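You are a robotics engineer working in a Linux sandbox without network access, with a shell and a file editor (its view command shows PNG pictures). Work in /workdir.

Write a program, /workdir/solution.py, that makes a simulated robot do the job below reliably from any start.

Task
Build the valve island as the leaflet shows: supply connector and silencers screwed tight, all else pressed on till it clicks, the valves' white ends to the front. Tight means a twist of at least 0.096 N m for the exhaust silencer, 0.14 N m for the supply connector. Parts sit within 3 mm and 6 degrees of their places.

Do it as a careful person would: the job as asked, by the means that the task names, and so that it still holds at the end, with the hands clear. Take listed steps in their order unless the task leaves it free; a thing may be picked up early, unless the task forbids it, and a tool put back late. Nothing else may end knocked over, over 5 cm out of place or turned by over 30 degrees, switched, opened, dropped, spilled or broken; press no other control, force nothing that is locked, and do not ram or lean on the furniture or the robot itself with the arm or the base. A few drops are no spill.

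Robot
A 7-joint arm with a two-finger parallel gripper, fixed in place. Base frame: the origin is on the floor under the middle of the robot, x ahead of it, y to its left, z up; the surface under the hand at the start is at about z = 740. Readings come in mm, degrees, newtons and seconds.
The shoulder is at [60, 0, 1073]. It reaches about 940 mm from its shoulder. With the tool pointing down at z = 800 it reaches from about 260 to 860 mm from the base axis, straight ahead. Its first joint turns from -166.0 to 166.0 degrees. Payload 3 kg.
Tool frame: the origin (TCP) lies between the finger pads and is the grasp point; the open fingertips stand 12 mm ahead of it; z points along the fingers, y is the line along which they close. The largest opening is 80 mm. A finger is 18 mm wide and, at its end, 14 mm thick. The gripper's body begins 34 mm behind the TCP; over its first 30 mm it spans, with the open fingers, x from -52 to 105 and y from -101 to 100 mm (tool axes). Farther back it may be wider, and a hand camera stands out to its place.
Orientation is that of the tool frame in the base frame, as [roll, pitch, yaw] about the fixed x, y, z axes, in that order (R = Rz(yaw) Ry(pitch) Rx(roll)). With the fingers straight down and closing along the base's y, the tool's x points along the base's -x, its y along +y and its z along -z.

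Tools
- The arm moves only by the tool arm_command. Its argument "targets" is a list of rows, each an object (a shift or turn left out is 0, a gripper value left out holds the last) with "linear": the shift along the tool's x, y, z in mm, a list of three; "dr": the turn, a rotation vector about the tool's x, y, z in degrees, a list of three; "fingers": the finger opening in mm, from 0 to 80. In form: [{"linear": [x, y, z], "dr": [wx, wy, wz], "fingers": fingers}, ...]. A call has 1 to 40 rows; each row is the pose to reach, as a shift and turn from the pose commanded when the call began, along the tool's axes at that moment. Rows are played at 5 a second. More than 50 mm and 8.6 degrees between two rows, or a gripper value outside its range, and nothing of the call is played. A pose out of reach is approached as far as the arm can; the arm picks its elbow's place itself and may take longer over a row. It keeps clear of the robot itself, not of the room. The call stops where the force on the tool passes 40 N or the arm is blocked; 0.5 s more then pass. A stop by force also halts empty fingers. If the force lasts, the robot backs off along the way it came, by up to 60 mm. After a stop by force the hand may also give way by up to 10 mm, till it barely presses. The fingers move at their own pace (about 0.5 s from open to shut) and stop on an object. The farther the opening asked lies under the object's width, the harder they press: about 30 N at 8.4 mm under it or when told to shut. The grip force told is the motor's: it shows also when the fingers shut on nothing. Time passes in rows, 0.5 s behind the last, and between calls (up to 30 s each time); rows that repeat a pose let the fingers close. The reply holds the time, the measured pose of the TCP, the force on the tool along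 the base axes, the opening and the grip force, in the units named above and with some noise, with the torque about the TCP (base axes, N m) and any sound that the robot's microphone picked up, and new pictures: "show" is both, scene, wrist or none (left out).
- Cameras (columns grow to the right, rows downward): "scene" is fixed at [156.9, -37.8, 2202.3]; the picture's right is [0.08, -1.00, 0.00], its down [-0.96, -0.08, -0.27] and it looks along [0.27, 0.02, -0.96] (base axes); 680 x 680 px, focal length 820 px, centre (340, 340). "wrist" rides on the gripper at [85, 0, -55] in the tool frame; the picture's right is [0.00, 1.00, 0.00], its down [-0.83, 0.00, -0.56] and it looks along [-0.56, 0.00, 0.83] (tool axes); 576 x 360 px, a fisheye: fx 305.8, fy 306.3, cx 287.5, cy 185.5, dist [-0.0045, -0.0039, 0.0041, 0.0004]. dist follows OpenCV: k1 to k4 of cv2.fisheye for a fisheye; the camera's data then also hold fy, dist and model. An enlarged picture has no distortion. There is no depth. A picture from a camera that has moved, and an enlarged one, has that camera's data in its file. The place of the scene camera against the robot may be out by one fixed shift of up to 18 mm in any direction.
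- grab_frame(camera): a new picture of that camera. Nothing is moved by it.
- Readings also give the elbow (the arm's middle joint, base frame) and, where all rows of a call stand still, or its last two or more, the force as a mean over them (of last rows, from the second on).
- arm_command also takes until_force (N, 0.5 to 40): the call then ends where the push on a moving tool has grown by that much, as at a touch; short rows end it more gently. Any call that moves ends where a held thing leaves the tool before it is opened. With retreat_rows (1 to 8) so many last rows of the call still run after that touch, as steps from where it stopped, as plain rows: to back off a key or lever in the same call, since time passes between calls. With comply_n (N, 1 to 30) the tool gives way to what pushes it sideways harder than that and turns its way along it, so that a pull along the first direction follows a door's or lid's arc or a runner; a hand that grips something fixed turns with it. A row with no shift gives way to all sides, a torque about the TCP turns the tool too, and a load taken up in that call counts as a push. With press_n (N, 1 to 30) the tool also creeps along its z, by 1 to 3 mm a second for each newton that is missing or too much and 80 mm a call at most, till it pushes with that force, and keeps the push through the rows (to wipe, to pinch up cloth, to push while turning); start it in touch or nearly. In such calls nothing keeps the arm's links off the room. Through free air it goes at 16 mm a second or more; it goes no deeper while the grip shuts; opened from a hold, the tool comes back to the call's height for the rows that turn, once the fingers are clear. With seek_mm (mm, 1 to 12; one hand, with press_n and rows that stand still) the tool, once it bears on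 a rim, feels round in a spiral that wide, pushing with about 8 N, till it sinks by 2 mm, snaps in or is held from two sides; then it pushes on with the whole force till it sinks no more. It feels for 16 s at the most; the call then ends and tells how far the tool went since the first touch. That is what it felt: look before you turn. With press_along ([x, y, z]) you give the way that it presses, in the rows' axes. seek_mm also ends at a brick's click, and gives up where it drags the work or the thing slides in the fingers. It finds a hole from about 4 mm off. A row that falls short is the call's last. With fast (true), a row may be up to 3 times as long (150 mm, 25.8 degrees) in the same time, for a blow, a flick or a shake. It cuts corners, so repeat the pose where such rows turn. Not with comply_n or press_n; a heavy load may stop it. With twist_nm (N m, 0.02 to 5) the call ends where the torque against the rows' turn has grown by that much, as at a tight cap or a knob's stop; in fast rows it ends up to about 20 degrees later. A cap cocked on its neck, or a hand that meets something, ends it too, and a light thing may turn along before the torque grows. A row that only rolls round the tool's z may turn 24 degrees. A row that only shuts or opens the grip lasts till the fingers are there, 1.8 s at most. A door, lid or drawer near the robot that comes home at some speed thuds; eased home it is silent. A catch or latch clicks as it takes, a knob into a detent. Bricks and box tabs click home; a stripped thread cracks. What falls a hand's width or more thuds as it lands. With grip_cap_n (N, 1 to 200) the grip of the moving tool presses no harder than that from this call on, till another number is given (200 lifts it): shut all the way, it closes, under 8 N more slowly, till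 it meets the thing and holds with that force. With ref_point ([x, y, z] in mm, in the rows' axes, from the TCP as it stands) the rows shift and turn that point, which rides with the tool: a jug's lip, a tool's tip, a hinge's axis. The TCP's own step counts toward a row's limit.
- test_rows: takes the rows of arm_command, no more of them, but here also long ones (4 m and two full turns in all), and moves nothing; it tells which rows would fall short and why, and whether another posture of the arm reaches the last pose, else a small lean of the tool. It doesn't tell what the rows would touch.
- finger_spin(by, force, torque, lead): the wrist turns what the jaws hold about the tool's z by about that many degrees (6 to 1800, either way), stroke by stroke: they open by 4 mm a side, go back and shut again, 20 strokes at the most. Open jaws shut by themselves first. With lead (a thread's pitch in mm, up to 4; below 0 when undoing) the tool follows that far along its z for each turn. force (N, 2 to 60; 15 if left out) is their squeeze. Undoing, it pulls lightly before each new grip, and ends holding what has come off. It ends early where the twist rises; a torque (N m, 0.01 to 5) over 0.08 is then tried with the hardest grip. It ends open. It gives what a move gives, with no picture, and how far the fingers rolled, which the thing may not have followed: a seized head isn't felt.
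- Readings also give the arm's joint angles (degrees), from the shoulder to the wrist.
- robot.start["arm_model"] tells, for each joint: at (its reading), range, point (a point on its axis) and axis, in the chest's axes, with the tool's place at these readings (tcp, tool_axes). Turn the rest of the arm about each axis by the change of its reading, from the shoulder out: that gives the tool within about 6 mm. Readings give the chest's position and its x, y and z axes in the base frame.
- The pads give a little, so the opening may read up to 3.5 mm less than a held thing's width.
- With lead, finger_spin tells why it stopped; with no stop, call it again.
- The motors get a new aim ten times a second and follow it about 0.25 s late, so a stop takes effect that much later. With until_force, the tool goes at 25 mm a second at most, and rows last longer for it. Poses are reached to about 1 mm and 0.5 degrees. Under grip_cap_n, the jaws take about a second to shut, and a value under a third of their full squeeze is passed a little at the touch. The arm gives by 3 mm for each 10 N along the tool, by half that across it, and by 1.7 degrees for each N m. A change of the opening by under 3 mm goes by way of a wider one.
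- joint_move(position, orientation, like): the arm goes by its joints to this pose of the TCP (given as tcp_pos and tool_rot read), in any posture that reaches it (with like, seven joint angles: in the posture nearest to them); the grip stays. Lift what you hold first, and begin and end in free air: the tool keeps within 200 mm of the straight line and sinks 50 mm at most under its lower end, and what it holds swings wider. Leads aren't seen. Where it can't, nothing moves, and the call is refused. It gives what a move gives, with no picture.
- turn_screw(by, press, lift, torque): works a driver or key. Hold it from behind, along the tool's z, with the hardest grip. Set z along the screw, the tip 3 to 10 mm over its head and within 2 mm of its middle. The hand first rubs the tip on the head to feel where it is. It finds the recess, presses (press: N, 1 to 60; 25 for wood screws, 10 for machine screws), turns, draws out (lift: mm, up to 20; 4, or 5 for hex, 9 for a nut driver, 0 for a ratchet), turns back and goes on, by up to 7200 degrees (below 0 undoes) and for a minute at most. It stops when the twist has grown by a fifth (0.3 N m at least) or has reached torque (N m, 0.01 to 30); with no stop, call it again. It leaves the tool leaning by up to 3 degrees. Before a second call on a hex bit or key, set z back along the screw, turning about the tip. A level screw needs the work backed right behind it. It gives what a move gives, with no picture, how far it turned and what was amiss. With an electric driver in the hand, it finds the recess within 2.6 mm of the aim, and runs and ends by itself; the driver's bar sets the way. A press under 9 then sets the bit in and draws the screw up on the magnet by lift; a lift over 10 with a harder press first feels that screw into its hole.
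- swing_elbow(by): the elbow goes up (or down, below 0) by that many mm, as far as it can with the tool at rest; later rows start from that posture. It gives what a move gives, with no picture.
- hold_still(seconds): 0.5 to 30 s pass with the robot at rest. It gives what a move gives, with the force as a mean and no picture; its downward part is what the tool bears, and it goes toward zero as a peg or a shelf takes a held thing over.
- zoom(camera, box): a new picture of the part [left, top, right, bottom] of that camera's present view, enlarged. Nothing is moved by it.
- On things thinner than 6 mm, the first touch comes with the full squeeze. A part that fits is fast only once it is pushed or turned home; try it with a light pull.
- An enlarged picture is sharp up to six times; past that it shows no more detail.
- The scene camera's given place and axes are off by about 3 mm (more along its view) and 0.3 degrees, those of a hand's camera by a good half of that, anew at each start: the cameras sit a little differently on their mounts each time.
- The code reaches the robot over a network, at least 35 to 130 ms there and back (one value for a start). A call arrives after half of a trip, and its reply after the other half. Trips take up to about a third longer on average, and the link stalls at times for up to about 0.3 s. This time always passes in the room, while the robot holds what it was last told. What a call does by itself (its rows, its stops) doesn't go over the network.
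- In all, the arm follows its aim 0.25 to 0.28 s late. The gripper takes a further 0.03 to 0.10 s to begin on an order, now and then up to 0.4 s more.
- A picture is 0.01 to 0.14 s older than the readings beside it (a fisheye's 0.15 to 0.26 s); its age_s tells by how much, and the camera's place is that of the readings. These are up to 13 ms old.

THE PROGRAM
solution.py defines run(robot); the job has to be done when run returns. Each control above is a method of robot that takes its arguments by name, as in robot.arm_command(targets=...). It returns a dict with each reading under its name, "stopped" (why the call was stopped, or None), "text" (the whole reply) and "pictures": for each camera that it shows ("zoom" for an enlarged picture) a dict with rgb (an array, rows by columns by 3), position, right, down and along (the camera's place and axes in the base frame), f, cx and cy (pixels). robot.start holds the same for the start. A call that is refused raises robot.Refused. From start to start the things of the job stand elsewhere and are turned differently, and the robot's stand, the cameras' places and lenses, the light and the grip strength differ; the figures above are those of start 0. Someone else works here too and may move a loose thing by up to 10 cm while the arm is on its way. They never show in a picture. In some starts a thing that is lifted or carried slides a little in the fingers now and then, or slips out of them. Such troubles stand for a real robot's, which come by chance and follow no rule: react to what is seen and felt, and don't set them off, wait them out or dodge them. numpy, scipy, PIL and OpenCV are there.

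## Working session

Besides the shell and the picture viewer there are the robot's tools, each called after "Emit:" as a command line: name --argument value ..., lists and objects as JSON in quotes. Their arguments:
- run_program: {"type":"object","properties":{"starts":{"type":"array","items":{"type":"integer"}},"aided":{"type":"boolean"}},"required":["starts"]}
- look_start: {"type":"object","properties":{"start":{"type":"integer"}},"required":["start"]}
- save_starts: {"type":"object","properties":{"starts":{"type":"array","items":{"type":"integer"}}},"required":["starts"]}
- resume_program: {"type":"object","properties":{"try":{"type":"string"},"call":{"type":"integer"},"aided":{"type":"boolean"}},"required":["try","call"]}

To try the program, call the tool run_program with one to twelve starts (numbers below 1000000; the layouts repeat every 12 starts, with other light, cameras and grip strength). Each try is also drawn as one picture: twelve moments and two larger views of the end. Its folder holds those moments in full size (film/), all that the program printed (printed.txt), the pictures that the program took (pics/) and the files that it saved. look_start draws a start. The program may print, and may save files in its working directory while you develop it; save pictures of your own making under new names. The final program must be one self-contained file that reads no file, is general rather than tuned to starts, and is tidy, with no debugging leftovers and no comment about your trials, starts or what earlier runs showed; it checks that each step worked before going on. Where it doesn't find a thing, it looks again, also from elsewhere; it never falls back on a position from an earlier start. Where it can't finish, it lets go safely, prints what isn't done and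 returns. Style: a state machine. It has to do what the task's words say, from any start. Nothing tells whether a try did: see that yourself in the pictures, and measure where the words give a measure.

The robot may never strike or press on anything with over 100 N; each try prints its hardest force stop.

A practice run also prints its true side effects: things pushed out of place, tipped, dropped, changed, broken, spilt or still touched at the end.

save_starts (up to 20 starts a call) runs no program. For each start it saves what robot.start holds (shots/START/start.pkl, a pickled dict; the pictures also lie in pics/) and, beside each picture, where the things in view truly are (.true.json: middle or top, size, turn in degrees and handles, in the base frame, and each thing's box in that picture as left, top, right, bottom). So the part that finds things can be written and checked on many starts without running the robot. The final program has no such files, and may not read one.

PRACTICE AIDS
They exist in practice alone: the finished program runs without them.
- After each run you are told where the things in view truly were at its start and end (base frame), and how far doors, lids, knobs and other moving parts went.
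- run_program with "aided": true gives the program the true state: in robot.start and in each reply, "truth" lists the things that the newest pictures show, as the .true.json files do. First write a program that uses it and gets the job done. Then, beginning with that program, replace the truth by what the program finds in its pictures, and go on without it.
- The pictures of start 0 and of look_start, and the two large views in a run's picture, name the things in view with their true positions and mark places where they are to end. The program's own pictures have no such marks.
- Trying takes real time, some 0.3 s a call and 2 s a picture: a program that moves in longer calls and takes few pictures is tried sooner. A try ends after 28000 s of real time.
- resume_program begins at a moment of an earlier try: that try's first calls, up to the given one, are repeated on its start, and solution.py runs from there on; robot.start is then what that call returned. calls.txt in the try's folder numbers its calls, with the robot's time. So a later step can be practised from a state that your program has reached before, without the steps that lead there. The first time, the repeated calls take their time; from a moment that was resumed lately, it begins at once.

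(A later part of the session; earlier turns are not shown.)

Emit:
run_program --starts '[136,137,138,139,140,141,142,143,144,145,146,147]'

```text
start 136: the program ran to its end; ended at 1090 s after 527 calls; force stops 0; side effects: none; picture: runs/033_start136/film.png
truly, at the start (base frame, mm): double valve middle [569.0, 340.0, 764.0], turned -90.0 degrees; single valve middle [569.0, 382.0, 761.0], turned 90.0 degrees; blanking cover middle [498.0, 209.0, 749.0], turned 27.0 degrees; single valve middle [562.0, 207.0, 763.0], turned -16.0 degrees; double valve middle [562.0, 274.0, 764.0], turned 73.0 degrees; solenoid coil middle [377.0, 33.0, 757.0], turned -55.0 degrees; hose fitting middle [675.0, -233.0, 755.0], turned -179.0 degrees; solenoid coil middle [433.0, 306.0, 757.0], turned 60.0 degrees; hose fitting middle [675.0, -98.0, 755.0], turned -179.0 degrees; solenoid coil middle [756.0, 159.0, 757.0], turned 131.0 degrees; hose fitting middle [453.0, 14.0, 755.0], turned -56.0 degrees; solenoid coil middle [695.0, 358.0, 757.0], turned -105.0 degrees; hose fitting middle [386.0, -174.0, 755.0], turned -88.0 degrees; exhaust silencer middle [613.0, -238.0, 771.0], turned -90.0 degrees; exhaust silencer middle [613.0, -298.0, 771.0], turned -90.0 degrees; supply connector middle [735.0, -400.0, 760.0], turned -43.0 degrees
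truly, at the end (base frame, mm): double valve middle [586.0, -78.0, 789.0], turned -90.0 degrees; single valve middle [586.0, -44.0, 786.0], turned -90.0 degrees; blanking cover middle [586.0, -10.0, 779.0], turned -90.0 degrees; single valve middle [586.0, 24.0, 786.0], turned -90.0 degrees; double valve middle [586.0, 58.0, 789.0], turned -90.0 degrees; solenoid coil middle [626.0, 24.0, 787.0], turned -90.0 degrees; hose fitting middle [545.0, -78.0, 776.0], turned -179.0 degrees; solenoid coil middle [626.0, -44.0, 787.0], turned 90.0 degrees; hose fitting middle [545.0, 24.0, 776.0], turned -179.0 degrees; solenoid coil middle [626.0, 58.0, 787.0], turned 90.0 degrees; hose fitting middle [545.0, 58.0, 776.0], turned -72.0 degrees; solenoid coil middle [626.0, -78.0, 787.0], turned -90.0 degrees; hose fitting middle [545.0, -44.0, 776.0], turned -73.0 degrees; exhaust silencer middle [616.0, -132.0, 784.0], turned -89.0 degrees; exhaust silencer middle [558.0, -132.0, 784.0], turned -78.0 degrees; supply connector middle [586.0, 112.0, 780.0], turned -4.0 degrees
A part came loose: pressing the solenoid coil on station 2 again.
A part came loose: pressing the solenoid coil on station 1 again.
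A part came loose: pressing the solenoid coil on station 5 again.
A part came loose: pressing the solenoid coil on station 4 again.
The valve island is built.

start 137: the program ran to its end; ended at 1152 s after 566 calls; force stops 0; side effects: none; picture: runs/033_start137/film.png
truly, at the start (base frame, mm): double valve middle [569.0, 290.0, 764.0], turned -90.0 degrees; single valve middle [571.0, 391.0, 756.0], turned 77.0 degrees; blanking cover middle [750.0, 244.0, 749.0], turned -137.0 degrees; single valve middle [569.0, 206.0, 761.0], turned -90.0 degrees; double valve middle [586.0, 251.0, 764.0], turned -108.0 degrees; solenoid coil middle [465.0, 256.0, 757.0], turned -120.0 degrees; hose fitting middle [526.0, -500.0, 755.0], turned 176.0 degrees; solenoid coil middle [482.0, -11.0, 757.0], turned 3.0 degrees; hose fitting middle [456.0, -85.0, 755.0], turned 166.0 degrees; solenoid coil middle [697.0, 88.0, 757.0], turned -90.0 degrees; hose fitting middle [771.0, -305.0, 755.0], turned -150.0 degrees; solenoid coil middle [599.0, 157.0, 762.0], turned -89.0 degrees; hose fitting middle [704.0, -384.0, 755.0], turned 33.0 degrees; exhaust silencer middle [617.0, -297.0, 771.0], turned -94.0 degrees; exhaust silencer middle [612.0, -357.0, 771.0], turned -94.0 degrees; supply connector middle [608.0, -416.0, 768.0], turned -94.0 degrees
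truly, at the end (base frame, mm): double valve middle [586.0, -128.0, 789.0], turned -90.0 degrees; single valve middle [586.0, -94.0, 786.0], turned -90.0 degrees; blanking cover middle [586.0, -60.0, 779.0], turned -90.0 degrees; single valve middle [586.0, -26.0, 786.0], turned -90.0 degrees; double valve middle [586.0, 8.0, 789.0], turned -91.0 degrees; solenoid coil middle [626.0, -128.0, 787.0], turned -90.0 degrees; hose fitting middle [545.0, -128.0, 776.0], turned -154.0 degrees; solenoid coil middle [626.0, -26.0, 787.0], turned -90.0 degrees; hose fitting middle [545.0, 8.0, 776.0], turned -175.0 degrees; solenoid coil middle [626.0, 8.0, 787.0], turned -90.0 degrees; hose fitting middle [545.0, -26.0, 776.0], turned -149.0 degrees; solenoid coil middle [626.0, -94.0, 787.0], turned -90.0 degrees; hose fitting middle [545.0, -94.0, 776.0], turned 47.0 degrees; exhaust silencer middle [616.0, -182.0, 784.0], turned -83.0 degrees; exhaust silencer middle [558.0, -182.0, 784.0], turned -79.0 degrees; supply connector middle [586.0, 62.0, 780.0], turned -69.0 degrees
A part came loose: pressing the solenoid coil on station 2 again.
A part came loose: pressing the solenoid coil on station 1 again.
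The hose fitting fell from the fingers: looking for it.
The hose fitting fell from the fingers: looking for it.
A part came loose: pressing the hose fitting on station 2 again.
A part came loose: pressing the hose fitting on station 1 again.
A part came loose: pressing the hose fitting on station 5 again.
A part came loose: pressing the hose fitting on station 4 again.
The valve island is built.

start 138: the program ran to its end; ended at 1146 s after 527 calls; force stops 0; side effects: none; picture: runs/033_start138/film.png
truly, at the start (base frame, mm): double valve middle [197.0, 678.0, 764.0], turned -45.0 degrees; single valve middle [116.0, 784.0, 756.0], turned 26.0 degrees; blanking cover middle [104.0, 516.0, 749.0], turned -146.0 degrees; single valve middle [256.0, 619.0, 761.0], turned -45.0 degrees; double valve middle [227.0, 649.0, 764.0], turned 135.0 degrees; solenoid coil middle [323.0, 442.0, 757.0], turned 149.0 degrees; hose fitting middle [664.0, 454.0, 755.0], turned 17.0 degrees; solenoid coil middle [543.0, 557.0, 757.0], turned -69.0 degrees; hose fitting middle [372.0, 380.0, 755.0], turned 149.0 degrees; solenoid coil middle [255.0, 489.0, 757.0], turned 45.0 degrees; hose fitting middle [531.0, 51.0, 755.0], turned -66.0 degrees; solenoid coil middle [502.0, 615.0, 757.0], turned 86.0 degrees; hose fitting middle [506.0, 299.0, 755.0], turned -174.0 degrees; exhaust silencer middle [641.0, 318.0, 771.0], turned -42.0 degrees; exhaust silencer middle [685.0, 277.0, 771.0], turned -42.0 degrees; supply connector middle [791.0, 109.0, 760.0], turned 33.0 degrees
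truly, at the end (base frame, mm): double valve middle [505.0, 395.0, 789.0], turned -45.0 degrees; single valve middle [481.0, 419.0, 786.0], turned -45.0 degrees; blanking cover middle [457.0, 443.0, 779.0], turned -45.0 degrees; single valve middle [433.0, 467.0, 786.0], turned -45.0 degrees; double valve middle [409.0, 491.0, 789.0], turned -45.0 degrees; solenoid coil middle [509.0, 447.0, 787.0], turned 135.0 degrees; hose fitting middle [452.0, 390.0, 776.0], turned 3.0 degrees; solenoid coil middle [437.0, 519.0, 787.0], turned -45.0 degrees; hose fitting middle [380.0, 462.0, 776.0], turned 119.0 degrees; solenoid coil middle [533.0, 423.0, 787.0], turned -45.0 degrees; hose fitting middle [476.0, 366.0, 776.0], turned -51.0 degrees; solenoid coil middle [461.0, 495.0, 787.0], turned 135.0 degrees; hose fitting middle [404.0, 438.0, 776.0], turned 171.0 degrees; exhaust silencer middle [564.0, 378.0, 784.0], turned 176.0 degrees; exhaust silencer middle [523.0, 337.0, 784.0], turned 179.0 degrees; supply connector middle [370.0, 529.0, 780.0], turned 166.0 degrees
A part came loose: pressing the solenoid coil on station 5 again.
A part came loose: pressing the solenoid coil on station 4 again.
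The valve island is built.

start 139: the program ran to its end; ended at 1200 s after 539 calls; force stops 0; side effects: none; picture: runs/033_start139/film.png
truly, at the start (base frame, mm): double valve middle [237.0, 685.0, 764.0], turned -48.0 degrees; single valve middle [209.0, 717.0, 761.0], turned 132.0 degrees; blanking cover middle [334.0, 673.0, 754.0], turned -162.0 degrees; single valve middle [402.0, 400.0, 756.0], turned -31.0 degrees; double valve middle [265.0, 654.0, 764.0], turned 132.0 degrees; solenoid coil middle [330.0, 827.0, 757.0], turned 69.0 degrees; hose fitting middle [825.0, 78.0, 755.0], turned 19.0 degrees; solenoid coil middle [171.0, 489.0, 757.0], turned -134.0 degrees; hose fitting middle [437.0, 440.0, 755.0], turned 51.0 degrees; solenoid coil middle [482.0, 643.0, 757.0], turned 107.0 degrees; hose fitting middle [790.0, 258.0, 755.0], turned -174.0 degrees; solenoid coil middle [242.0, 488.0, 757.0], turned 150.0 degrees; hose fitting middle [682.0, 448.0, 755.0], turned 163.0 degrees; exhaust silencer middle [658.0, 262.0, 771.0], turned -47.0 degrees; exhaust silencer middle [699.0, 218.0, 771.0], turned -47.0 degrees; supply connector middle [787.0, 55.0, 752.0], turned -176.0 degrees
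truly, at the end (base frame, mm): double valve middle [575.0, 395.0, 789.0], turned -45.0 degrees; single valve middle [551.0, 419.0, 786.0], turned -45.0 degrees; blanking cover middle [527.0, 443.0, 779.0], turned -45.0 degrees; single valve middle [503.0, 467.0, 786.0], turned -45.0 degrees; double valve middle [479.0, 491.0, 789.0], turned -45.0 degrees; solenoid coil middle [604.0, 423.0, 787.0], turned -44.0 degrees; hose fitting middle [546.0, 366.0, 776.0], turned 36.0 degrees; solenoid coil middle [580.0, 447.0, 787.0], turned 135.0 degrees; hose fitting middle [450.0, 462.0, 776.0], turned 54.0 degrees; solenoid coil middle [507.0, 519.0, 787.0], turned 135.0 degrees; hose fitting middle [522.0, 390.0, 776.0], turned -171.0 degrees; solenoid coil middle [532.0, 495.0, 787.0], turned 135.0 degrees; hose fitting middle [474.0, 438.0, 776.0], turned 147.0 degrees; exhaust silencer middle [635.0, 378.0, 784.0], turned -45.0 degrees; exhaust silencer middle [594.0, 337.0, 784.0], turned 176.0 degrees; supply connector middle [441.0, 529.0, 780.0], turned 46.0 degrees
A part came loose: pressing the solenoid coil on station 5 again.
A part came loose: pressing the solenoid coil on station 5 again.
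A part came loose: pressing the solenoid coil on station 4 again.
The valve island is built.

start 140: the program ran to its end; ended at 1393 s after 677 calls; force stops 0; side effects: none; picture: runs/033_start140/film.png
truly, at the start (base frame, mm): double valve middle [196.0, 545.0, 764.0], turned -77.0 degrees; single valve middle [194.0, 592.0, 763.0], turned -10.0 degrees; blanking cover middle [628.0, 441.0, 749.0], turned -175.0 degrees; single valve middle [231.0, 438.0, 761.0], turned 41.0 degrees; double valve middle [205.0, 504.0, 764.0], turned 103.0 degrees; solenoid coil middle [63.0, 577.0, 757.0], turned 105.0 degrees; hose fitting middle [672.0, 106.0, 755.0], turned -119.0 degrees; solenoid coil middle [167.0, 678.0, 757.0], turned -170.0 degrees; hose fitting middle [719.0, 104.0, 755.0], turned -80.0 degrees; solenoid coil middle [529.0, 562.0, 757.0], turned -120.0 degrees; hose fitting middle [461.0, 128.0, 755.0], turned 45.0 degrees; solenoid coil middle [395.0, 330.0, 757.0], turned 28.0 degrees; hose fitting middle [565.0, 203.0, 755.0], turned 6.0 degrees; exhaust silencer middle [717.0, 324.0, 771.0], turned -44.0 degrees; exhaust silencer middle [760.0, 283.0, 771.0], turned -44.0 degrees; supply connector middle [803.0, 241.0, 768.0], turned -44.0 degrees
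truly, at the end (base frame, mm): double valve middle [540.0, 359.0, 789.0], turned -45.0 degrees; single valve middle [516.0, 383.0, 786.0], turned -45.0 degrees; blanking cover middle [492.0, 407.0, 779.0], turned -45.0 degrees; single valve middle [468.0, 431.0, 786.0], turned -45.0 degrees; double valve middle [444.0, 455.0, 789.0], turned -45.0 degrees; solenoid coil middle [569.0, 387.0, 787.0], turned -45.0 degrees; hose fitting middle [487.0, 354.0, 776.0], turned -102.0 degrees; solenoid coil middle [544.0, 412.0, 787.0], turned 135.0 degrees; hose fitting middle [511.0, 330.0, 776.0], turned -65.0 degrees; solenoid coil middle [472.0, 484.0, 787.0], turned 135.0 degrees; hose fitting middle [439.0, 402.0, 776.0], turned 58.0 degrees; solenoid coil middle [496.0, 460.0, 787.0], turned -45.0 degrees; hose fitting middle [415.0, 426.0, 776.0], turned 9.0 degrees; exhaust silencer middle [600.0, 342.0, 784.0], turned 177.0 degrees; exhaust silencer middle [559.0, 301.0, 784.0], turned -42.0 degrees; supply connector middle [406.0, 494.0, 780.0], turned 41.0 degrees
A part came loose: pressing the solenoid coil on station 2 again.
A part came loose: pressing the solenoid coil on station 1 again.
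A part came loose: pressing the solenoid coil on station 5 again.
A part came loose: pressing the solenoid coil on station 4 again.
A part came loose: pressing the hose fitting on station 2 again.
A part came loose: pressing the hose fitting on station 1 again.
A part came loose: pressing the hose fitting on station 5 again.
A part came loose: pressing the hose fitting on station 4 again.
The valve island is built.

start 141: the program ran to its end; ended at 1052 s after 492 calls; force stops 0; side effects: none; picture: runs/033_start141/film.png
truly, at the start (base frame, mm): double valve middle [350.0, 681.0, 764.0], turned -61.0 degrees; single valve middle [188.0, 699.0, 756.0], turned -127.0 degrees; blanking cover middle [431.0, 660.0, 754.0], turned 86.0 degrees; single valve middle [391.0, 608.0, 761.0], turned -61.0 degrees; double valve middle [370.0, 645.0, 764.0], turned 119.0 degrees; solenoid coil middle [478.0, 365.0, 757.0], turned 82.0 degrees; hose fitting middle [721.0, 341.0, 755.0], turned 105.0 degrees; solenoid coil middle [401.0, 394.0, 757.0], turned -168.0 degrees; hose fitting middle [559.0, 559.0, 755.0], turned 93.0 degrees; solenoid coil middle [317.0, 467.0, 757.0], turned -71.0 degrees; hose fitting middle [720.0, 429.0, 755.0], turned 140.0 degrees; solenoid coil middle [680.0, 478.0, 757.0], turned -78.0 degrees; hose fitting middle [804.0, 329.0, 755.0], turned 106.0 degrees; exhaust silencer middle [646.0, 253.0, 762.0], turned 85.0 degrees; exhaust silencer middle [746.0, 148.0, 771.0], turned -69.0 degrees; supply connector middle [852.0, 32.0, 752.0], turned -23.0 degrees
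truly, at the end (base frame, mm): double valve middle [611.0, 359.0, 789.0], turned -45.0 degrees; single valve middle [587.0, 383.0, 786.0], turned -45.0 degrees; blanking cover middle [563.0, 408.0, 779.0], turned -45.0 degrees; single valve middle [539.0, 432.0, 786.0], turned -45.0 degrees; double valve middle [515.0, 456.0, 789.0], turned -45.0 degrees; solenoid coil middle [543.0, 484.0, 787.0], turned 135.0 degrees; hose fitting middle [558.0, 354.0, 776.0], turned 148.0 degrees; solenoid coil middle [615.0, 412.0, 787.0], turned 135.0 degrees; hose fitting middle [486.0, 427.0, 776.0], turned 62.0 degrees; solenoid coil middle [639.0, 388.0, 787.0], turned -45.0 degrees; hose fitting middle [510.0, 403.0, 776.0], turned 5.0 degrees; solenoid coil middle [567.0, 460.0, 787.0], turned -45.0 degrees; hose fitting middle [582.0, 330.0, 776.0], turned 107.0 degrees; exhaust silencer middle [670.0, 343.0, 784.0], turned 17.0 degrees; exhaust silencer middle [629.0, 301.0, 784.0], turned -58.0 degrees; supply connector middle [476.0, 494.0, 780.0], turned -14.0 degrees
A part came loose: pressing the solenoid coil on station 2 again.
A part came loose: pressing the solenoid coil on station 5 again.
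A part came loose: pressing the solenoid coil on station 4 again.
The valve island is built.

start 142: the program ran to its end; ended at 4516 s after 19959 calls; force stops 0; side effects: none; picture: runs/033_start142/film.png
truly, at the start (base frame, mm): double valve middle [232.0, 714.0, 764.0], turned -45.0 degrees; single valve middle [203.0, 743.0, 761.0], turned 135.0 degrees; blanking cover middle [336.0, 560.0, 752.0], turned -31.0 degrees; single valve middle [292.0, 654.0, 761.0], turned -45.0 degrees; double valve middle [262.0, 684.0, 764.0], turned 135.0 degrees; solenoid coil middle [541.0, 574.0, 757.0], turned -139.0 degrees; hose fitting middle [435.0, 399.0, 755.0], turned 30.0 degrees; solenoid coil middle [369.0, 773.0, 757.0], turned -93.0 degrees; hose fitting middle [594.0, 220.0, 755.0], turned 172.0 degrees; solenoid coil middle [481.0, 697.0, 757.0], turned -65.0 degrees; hose fitting middle [572.0, 171.0, 755.0], turned -117.0 degrees; solenoid coil middle [193.0, 572.0, 757.0], turned 59.0 degrees; hose fitting middle [741.0, 394.0, 755.0], turned 41.0 degrees; exhaust silencer middle [683.0, 358.0, 771.0], turned -45.0 degrees; exhaust silencer middle [725.0, 315.0, 771.0], turned -45.0 degrees; supply connector middle [635.0, 167.0, 760.0], turned 53.0 degrees
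truly, at the end (base frame, mm): double valve middle [232.0, 714.0, 764.0], turned -45.0 degrees; single valve middle [203.0, 743.0, 761.0], turned 135.0 degrees; blanking cover middle [336.0, 560.0, 752.0], turned -31.0 degrees; single valve middle [292.0, 654.0, 761.0], turned -45.0 degrees; double valve middle [262.0, 684.0, 764.0], turned 135.0 degrees; solenoid coil middle [541.0, 574.0, 757.0], turned -139.0 degrees; hose fitting middle [435.0, 399.0, 755.0], turned 30.0 degrees; solenoid coil middle [369.0, 773.0, 757.0], turned -93.0 degrees; hose fitting middle [594.0, 220.0, 755.0], turned 172.0 degrees; solenoid coil middle [481.0, 697.0, 757.0], turned -65.0 degrees; hose fitting middle [572.0, 171.0, 755.0], turned -117.0 degrees; hose fitting middle [741.0, 394.0, 755.0], turned 41.0 degrees; exhaust silencer middle [683.0, 358.0, 771.0], turned -45.0 degrees; exhaust silencer middle [725.0, 315.0, 771.0], turned -45.0 degrees; supply connector middle [364.0, 366.0, 752.0], turned 89.0 degrees; valve tray middle [285.0, 707.0, 744.0], turned -45.0 degrees
Not done: supply connector on the supply port, exhaust silencer on the rear exhaust port, exhaust silencer on the front exhaust port, blanking cover on station 3, single valve on station 2, single valve on station 4, double valve on station 1, double valve on station 5, solenoid coil on station 1, solenoid coil on station 2, solenoid coil on station 4, solenoid coil on station 5, hose fitting on station 1, hose fitting on station 2, hose fitting on station 4, hose fitting on station 5

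start 143: the program ran to its end; ended at 1076 s after 483 calls; force stops 0; side effects: none; picture: runs/033_start143/film.png
truly, at the start (base frame, mm): double valve middle [120.0, 667.0, 764.0], turned -18.0 degrees; single valve middle [80.0, 680.0, 761.0], turned 162.0 degrees; blanking cover middle [459.0, 609.0, 749.0], turned -2.0 degrees; single valve middle [248.0, 632.0, 761.0], turned -48.0 degrees; double valve middle [151.0, 639.0, 766.0], turned 166.0 degrees; solenoid coil middle [272.0, 803.0, 757.0], turned -170.0 degrees; hose fitting middle [524.0, 288.0, 755.0], turned 105.0 degrees; solenoid coil middle [431.0, 673.0, 757.0], turned -14.0 degrees; hose fitting middle [461.0, 290.0, 755.0], turned -108.0 degrees; solenoid coil middle [280.0, 462.0, 757.0], turned -74.0 degrees; hose fitting middle [525.0, 545.0, 755.0], turned -92.0 degrees; solenoid coil middle [394.0, 339.0, 757.0], turned 126.0 degrees; hose fitting middle [281.0, 334.0, 755.0], turned 47.0 degrees; exhaust silencer middle [634.0, 450.0, 762.0], turned -36.0 degrees; exhaust silencer middle [700.0, 292.0, 771.0], turned -47.0 degrees; supply connector middle [741.0, 248.0, 768.0], turned -47.0 degrees
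truly, at the end (base frame, mm): double valve middle [469.0, 430.0, 789.0], turned -45.0 degrees; single valve middle [445.0, 454.0, 786.0], turned -45.0 degrees; blanking cover middle [421.0, 478.0, 779.0], turned -45.0 degrees; single valve middle [397.0, 502.0, 786.0], turned -45.0 degrees; double valve middle [373.0, 526.0, 789.0], turned -45.0 degrees; solenoid coil middle [498.0, 458.0, 787.0], turned 135.0 degrees; hose fitting middle [440.0, 401.0, 776.0], turned 90.0 degrees; solenoid coil middle [401.0, 555.0, 787.0], turned -44.0 degrees; hose fitting middle [416.0, 425.0, 776.0], turned -124.0 degrees; solenoid coil middle [425.0, 530.0, 787.0], turned -45.0 degrees; hose fitting middle [368.0, 473.0, 776.0], turned -92.0 degrees; solenoid coil middle [474.0, 482.0, 787.0], turned 135.0 degrees; hose fitting middle [344.0, 497.0, 776.0], turned 20.0 degrees; exhaust silencer middle [529.0, 413.0, 784.0], turned -9.0 degrees; exhaust silencer middle [488.0, 372.0, 784.0], turned -13.0 degrees; supply connector middle [335.0, 564.0, 780.0], turned -44.0 degrees
A part came loose: pressing the solenoid coil on station 2 again.
The valve island is built.

start 144: the program ran to its end; ended at 1175 s after 619 calls; force stops 0; side effects: none; picture: runs/033_start144/film.png
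truly, at the start (base frame, mm): double valve middle [569.0, 340.0, 764.0], turned -90.0 degrees; single valve middle [569.0, 382.0, 761.0], turned 90.0 degrees; blanking cover middle [635.0, 501.0, 749.0], turned -101.0 degrees; single valve middle [569.0, 256.0, 761.0], turned -90.0 degrees; double valve middle [569.0, 298.0, 764.0], turned 90.0 degrees; solenoid coil middle [790.0, 355.0, 757.0], turned -60.0 degrees; hose fitting middle [735.0, -387.0, 755.0], turned 63.0 degrees; solenoid coil middle [514.0, 96.0, 757.0], turned 28.0 degrees; hose fitting middle [706.0, -323.0, 755.0], turned -131.0 degrees; solenoid coil middle [477.0, 160.0, 757.0], turned -6.0 degrees; hose fitting middle [736.0, -262.0, 755.0], turned -33.0 degrees; solenoid coil middle [484.0, -84.0, 757.0], turned -1.0 degrees; hose fitting middle [686.0, -31.0, 755.0], turned 142.0 degrees; exhaust silencer middle [555.0, -221.0, 771.0], turned -70.0 degrees; exhaust silencer middle [576.0, -277.0, 771.0], turned -70.0 degrees; supply connector middle [611.0, -485.0, 760.0], turned -3.0 degrees
truly, at the end (base frame, mm): double valve middle [586.0, -78.0, 789.0], turned -90.0 degrees; single valve middle [586.0, -44.0, 786.0], turned -90.0 degrees; blanking cover middle [586.0, -10.0, 779.0], turned -90.0 degrees; single valve middle [586.0, 24.0, 786.0], turned -90.0 degrees; double valve middle [586.0, 58.0, 789.0], turned -90.0 degrees; solenoid coil middle [626.0, -78.0, 787.0], turned -90.0 degrees; hose fitting middle [545.0, -78.0, 776.0], turned 79.0 degrees; solenoid coil middle [626.0, 58.0, 787.0], turned -90.0 degrees; hose fitting middle [545.0, -44.0, 776.0], turned -126.0 degrees; solenoid coil middle [626.0, -44.0, 787.0], turned -90.0 degrees; hose fitting middle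 [545.0, 24.0, 776.0], turned -34.0 degrees; solenoid coil middle [626.0, 24.0, 787.0], turned -90.0 degrees; hose fitting middle [545.0, 58.0, 776.0], turned 143.0 degrees; exhaust silencer middle [616.0, -132.0, 784.0], turned 149.0 degrees; exhaust silencer middle [558.0, -132.0, 784.0], turned -61.0 degrees; supply connector middle [586.0, -437.0, 760.0], turned 50.0 degrees
A part came loose: pressing the solenoid coil on station 2 again.
A part came loose: pressing the solenoid coil on station 1 again.
Not done: supply connector on the supply port

start 145: the program ran to its end; ended at 1233 s after 504 calls; force stops 0; side effects: none; picture: runs/033_start145/film.png
truly, at the start (base frame, mm): double valve middle [608.0, 427.0, 764.0], turned -89.0 degrees; single valve middle [589.0, 484.0, 763.0], turned 148.0 degrees; blanking cover middle [457.0, 296.0, 749.0], turned 47.0 degrees; single valve middle [621.0, 310.0, 761.0], turned -98.0 degrees; double valve middle [609.0, 385.0, 764.0], turned 91.0 degrees; solenoid coil middle [715.0, 169.0, 757.0], turned 63.0 degrees; hose fitting middle [501.0, -111.0, 755.0], turned 112.0 degrees; solenoid coil middle [347.0, 58.0, 757.0], turned -118.0 degrees; hose fitting middle [498.0, 47.0, 755.0], turned -146.0 degrees; solenoid coil middle [327.0, 291.0, 757.0], turned 36.0 degrees; hose fitting middle [512.0, -176.0, 755.0], turned 109.0 degrees; solenoid coil middle [705.0, 84.0, 757.0], turned -127.0 degrees; hose fitting middle [602.0, -397.0, 755.0], turned -48.0 degrees; exhaust silencer middle [598.0, -120.0, 767.0], turned 142.0 degrees; exhaust silencer middle [613.0, -248.0, 771.0], turned -90.0 degrees; supply connector middle [613.0, -308.0, 768.0], turned -90.0 degrees
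truly, at the end (base frame, mm): double valve middle [586.0, -28.0, 789.0], turned -91.0 degrees; single valve middle [586.0, 6.0, 786.0], turned -90.0 degrees; blanking cover middle [586.0, 40.0, 779.0], turned -90.0 degrees; single valve middle [586.0, 74.0, 786.0], turned -90.0 degrees; double valve middle [586.0, 108.0, 789.0], turned -90.0 degrees; solenoid coil middle [626.0, 74.0, 787.0], turned 90.0 degrees; hose fitting middle [545.0, 74.0, 776.0], turned 112.0 degrees; solenoid coil middle [626.0, 6.0, 787.0], turned -90.0 degrees; hose fitting middle [545.0, 108.0, 776.0], turned -160.0 degrees; solenoid coil middle [626.0, -28.0, 787.0], turned -90.0 degrees; hose fitting middle [545.0, 6.0, 776.0], turned 108.0 degrees; solenoid coil middle [626.0, 108.0, 787.0], turned 90.0 degrees; hose fitting middle [545.0, -28.0, 776.0], turned -32.0 degrees; exhaust silencer middle [616.0, -82.0, 784.0], turned 136.0 degrees; exhaust silencer middle [558.0, -82.0, 784.0], turned -91.0 degrees; supply connector middle [586.0, 162.0, 780.0], turned -67.0 degrees
The solenoid coil fell from the fingers: looking for it.
A part came loose: pressing the solenoid coil on station 2 again.
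A part came loose: pressing the solenoid coil on station 1 again.
A part came loose: pressing the hose fitting on station 5 again.
A part came loose: pressing the hose fitting on station 4 again.
The valve island is built.

start 146: the program ran to its end; ended at 1059 s after 477 calls; force stops 0; side effects: none; picture: runs/033_start146/film.png
truly, at the start (base frame, mm): double valve middle [226.0, 767.0, 764.0], turned 168.0 degrees; single valve middle [60.0, 772.0, 756.0], turned -81.0 degrees; blanking cover middle [387.0, 633.0, 749.0], turned -35.0 degrees; single valve middle [301.0, 680.0, 761.0], turned -47.0 degrees; double valve middle [273.0, 711.0, 764.0], turned 133.0 degrees; solenoid coil middle [149.0, 704.0, 757.0], turned 133.0 degrees; hose fitting middle [572.0, 211.0, 755.0], turned 98.0 degrees; solenoid coil middle [218.0, 608.0, 757.0], turned -55.0 degrees; hose fitting middle [785.0, 339.0, 755.0], turned -100.0 degrees; solenoid coil middle [510.0, 578.0, 757.0], turned -28.0 degrees; hose fitting middle [668.0, 435.0, 755.0], turned -164.0 degrees; solenoid coil middle [414.0, 364.0, 757.0], turned 142.0 degrees; hose fitting middle [849.0, 257.0, 755.0], turned 56.0 degrees; exhaust silencer middle [672.0, 336.0, 771.0], turned -45.0 degrees; exhaust silencer middle [715.0, 293.0, 771.0], turned -45.0 degrees; supply connector middle [757.0, 251.0, 768.0], turned -45.0 degrees
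truly, at the end (base frame, mm): double valve middle [540.0, 430.0, 789.0], turned -45.0 degrees; single valve middle [516.0, 454.0, 786.0], turned -45.0 degrees; blanking cover middle [492.0, 478.0, 779.0], turned -45.0 degrees; single valve middle [468.0, 502.0, 786.0], turned -45.0 degrees; double valve middle [444.0, 526.0, 789.0], turned -45.0 degrees; solenoid coil middle [569.0, 458.0, 787.0], turned 134.0 degrees; hose fitting middle [439.0, 473.0, 776.0], turned 100.0 degrees; solenoid coil middle [544.0, 482.0, 787.0], turned -45.0 degrees; hose fitting middle [487.0, 425.0, 776.0], turned -84.0 degrees; solenoid coil middle [472.0, 554.0, 787.0], turned -45.0 degrees; hose fitting middle [415.0, 497.0, 776.0], turned -162.0 degrees; solenoid coil middle [496.0, 530.0, 787.0], turned 135.0 degrees; hose fitting middle [511.0, 401.0, 776.0], turned 84.0 degrees; exhaust silencer middle [600.0, 413.0, 784.0], turned -41.0 degrees; exhaust silencer middle [559.0, 372.0, 784.0], turned 176.0 degrees; supply connector middle [406.0, 564.0, 780.0], turned -18.0 degrees
A part came loose: pressing the solenoid coil on station 2 again.
A part came loose: pressing the solenoid coil on station 1 again.
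The valve island is built.

start 147: the program ran to its end; ended at 1165 s after 501 calls; force stops 0; side effects: none; picture: runs/033_start147/film.png
truly, at the start (base frame, mm): double valve middle [249.0, 707.0, 764.0], turned -45.0 degrees; single valve middle [208.0, 746.0, 761.0], turned 135.0 degrees; blanking cover middle [289.0, 483.0, 749.0], turned 145.0 degrees; single valve middle [308.0, 647.0, 761.0], turned -45.0 degrees; double valve middle [278.0, 677.0, 764.0], turned 135.0 degrees; solenoid coil middle [604.0, 608.0, 757.0], turned 34.0 degrees; hose fitting middle [639.0, 182.0, 755.0], turned 75.0 degrees; solenoid coil middle [532.0, 651.0, 757.0], turned -174.0 degrees; hose fitting middle [770.0, 334.0, 755.0], turned -156.0 degrees; solenoid coil middle [355.0, 334.0, 757.0], turned -61.0 degrees; hose fitting middle [434.0, 373.0, 755.0], turned 31.0 degrees; solenoid coil middle [464.0, 627.0, 757.0], turned 24.0 degrees; hose fitting middle [775.0, 59.0, 755.0], turned -59.0 degrees; exhaust silencer middle [708.0, 301.0, 771.0], turned -45.0 degrees; exhaust silencer middle [750.0, 258.0, 771.0], turned -45.0 degrees; supply connector middle [793.0, 216.0, 768.0], turned -45.0 degrees
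truly, at the end (base frame, mm): double valve middle [575.0, 395.0, 789.0], turned -45.0 degrees; single valve middle [551.0, 419.0, 786.0], turned -45.0 degrees; blanking cover middle [527.0, 443.0, 779.0], turned -45.0 degrees; single valve middle [503.0, 467.0, 786.0], turned -45.0 degrees; double valve middle [479.0, 491.0, 789.0], turned -44.0 degrees; solenoid coil middle [532.0, 495.0, 787.0], turned -45.0 degrees; hose fitting middle [474.0, 438.0, 776.0], turned 87.0 degrees; solenoid coil middle [580.0, 447.0, 787.0], turned 135.0 degrees; hose fitting middle [522.0, 390.0, 776.0], turned -155.0 degrees; solenoid coil middle [604.0, 423.0, 787.0], turned -45.0 degrees; hose fitting middle [450.0, 462.0, 776.0], turned 15.0 degrees; solenoid coil middle [507.0, 519.0, 787.0], turned -45.0 degrees; hose fitting middle [546.0, 366.0, 776.0], turned -44.0 degrees; exhaust silencer middle [635.0, 378.0, 784.0], turned -41.0 degrees; exhaust silencer middle [594.0, 337.0, 784.0], turned -45.0 degrees; supply connector middle [441.0, 529.0, 780.0], turned -21.0 degrees
A part came loose: pressing the solenoid coil on station 5 again.
A part came loose: pressing the solenoid coil on station 4 again.
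The valve island is built.
```

```bash
cd /workdir; md5sum solution.py; wc -l solution.py; ls
```

```text
0b77b8693e47ae97dc4d5ddc5eddc68f  solution.py
1812 solution.py
dev
pics
runs
shots
solution.py
start0
v
```

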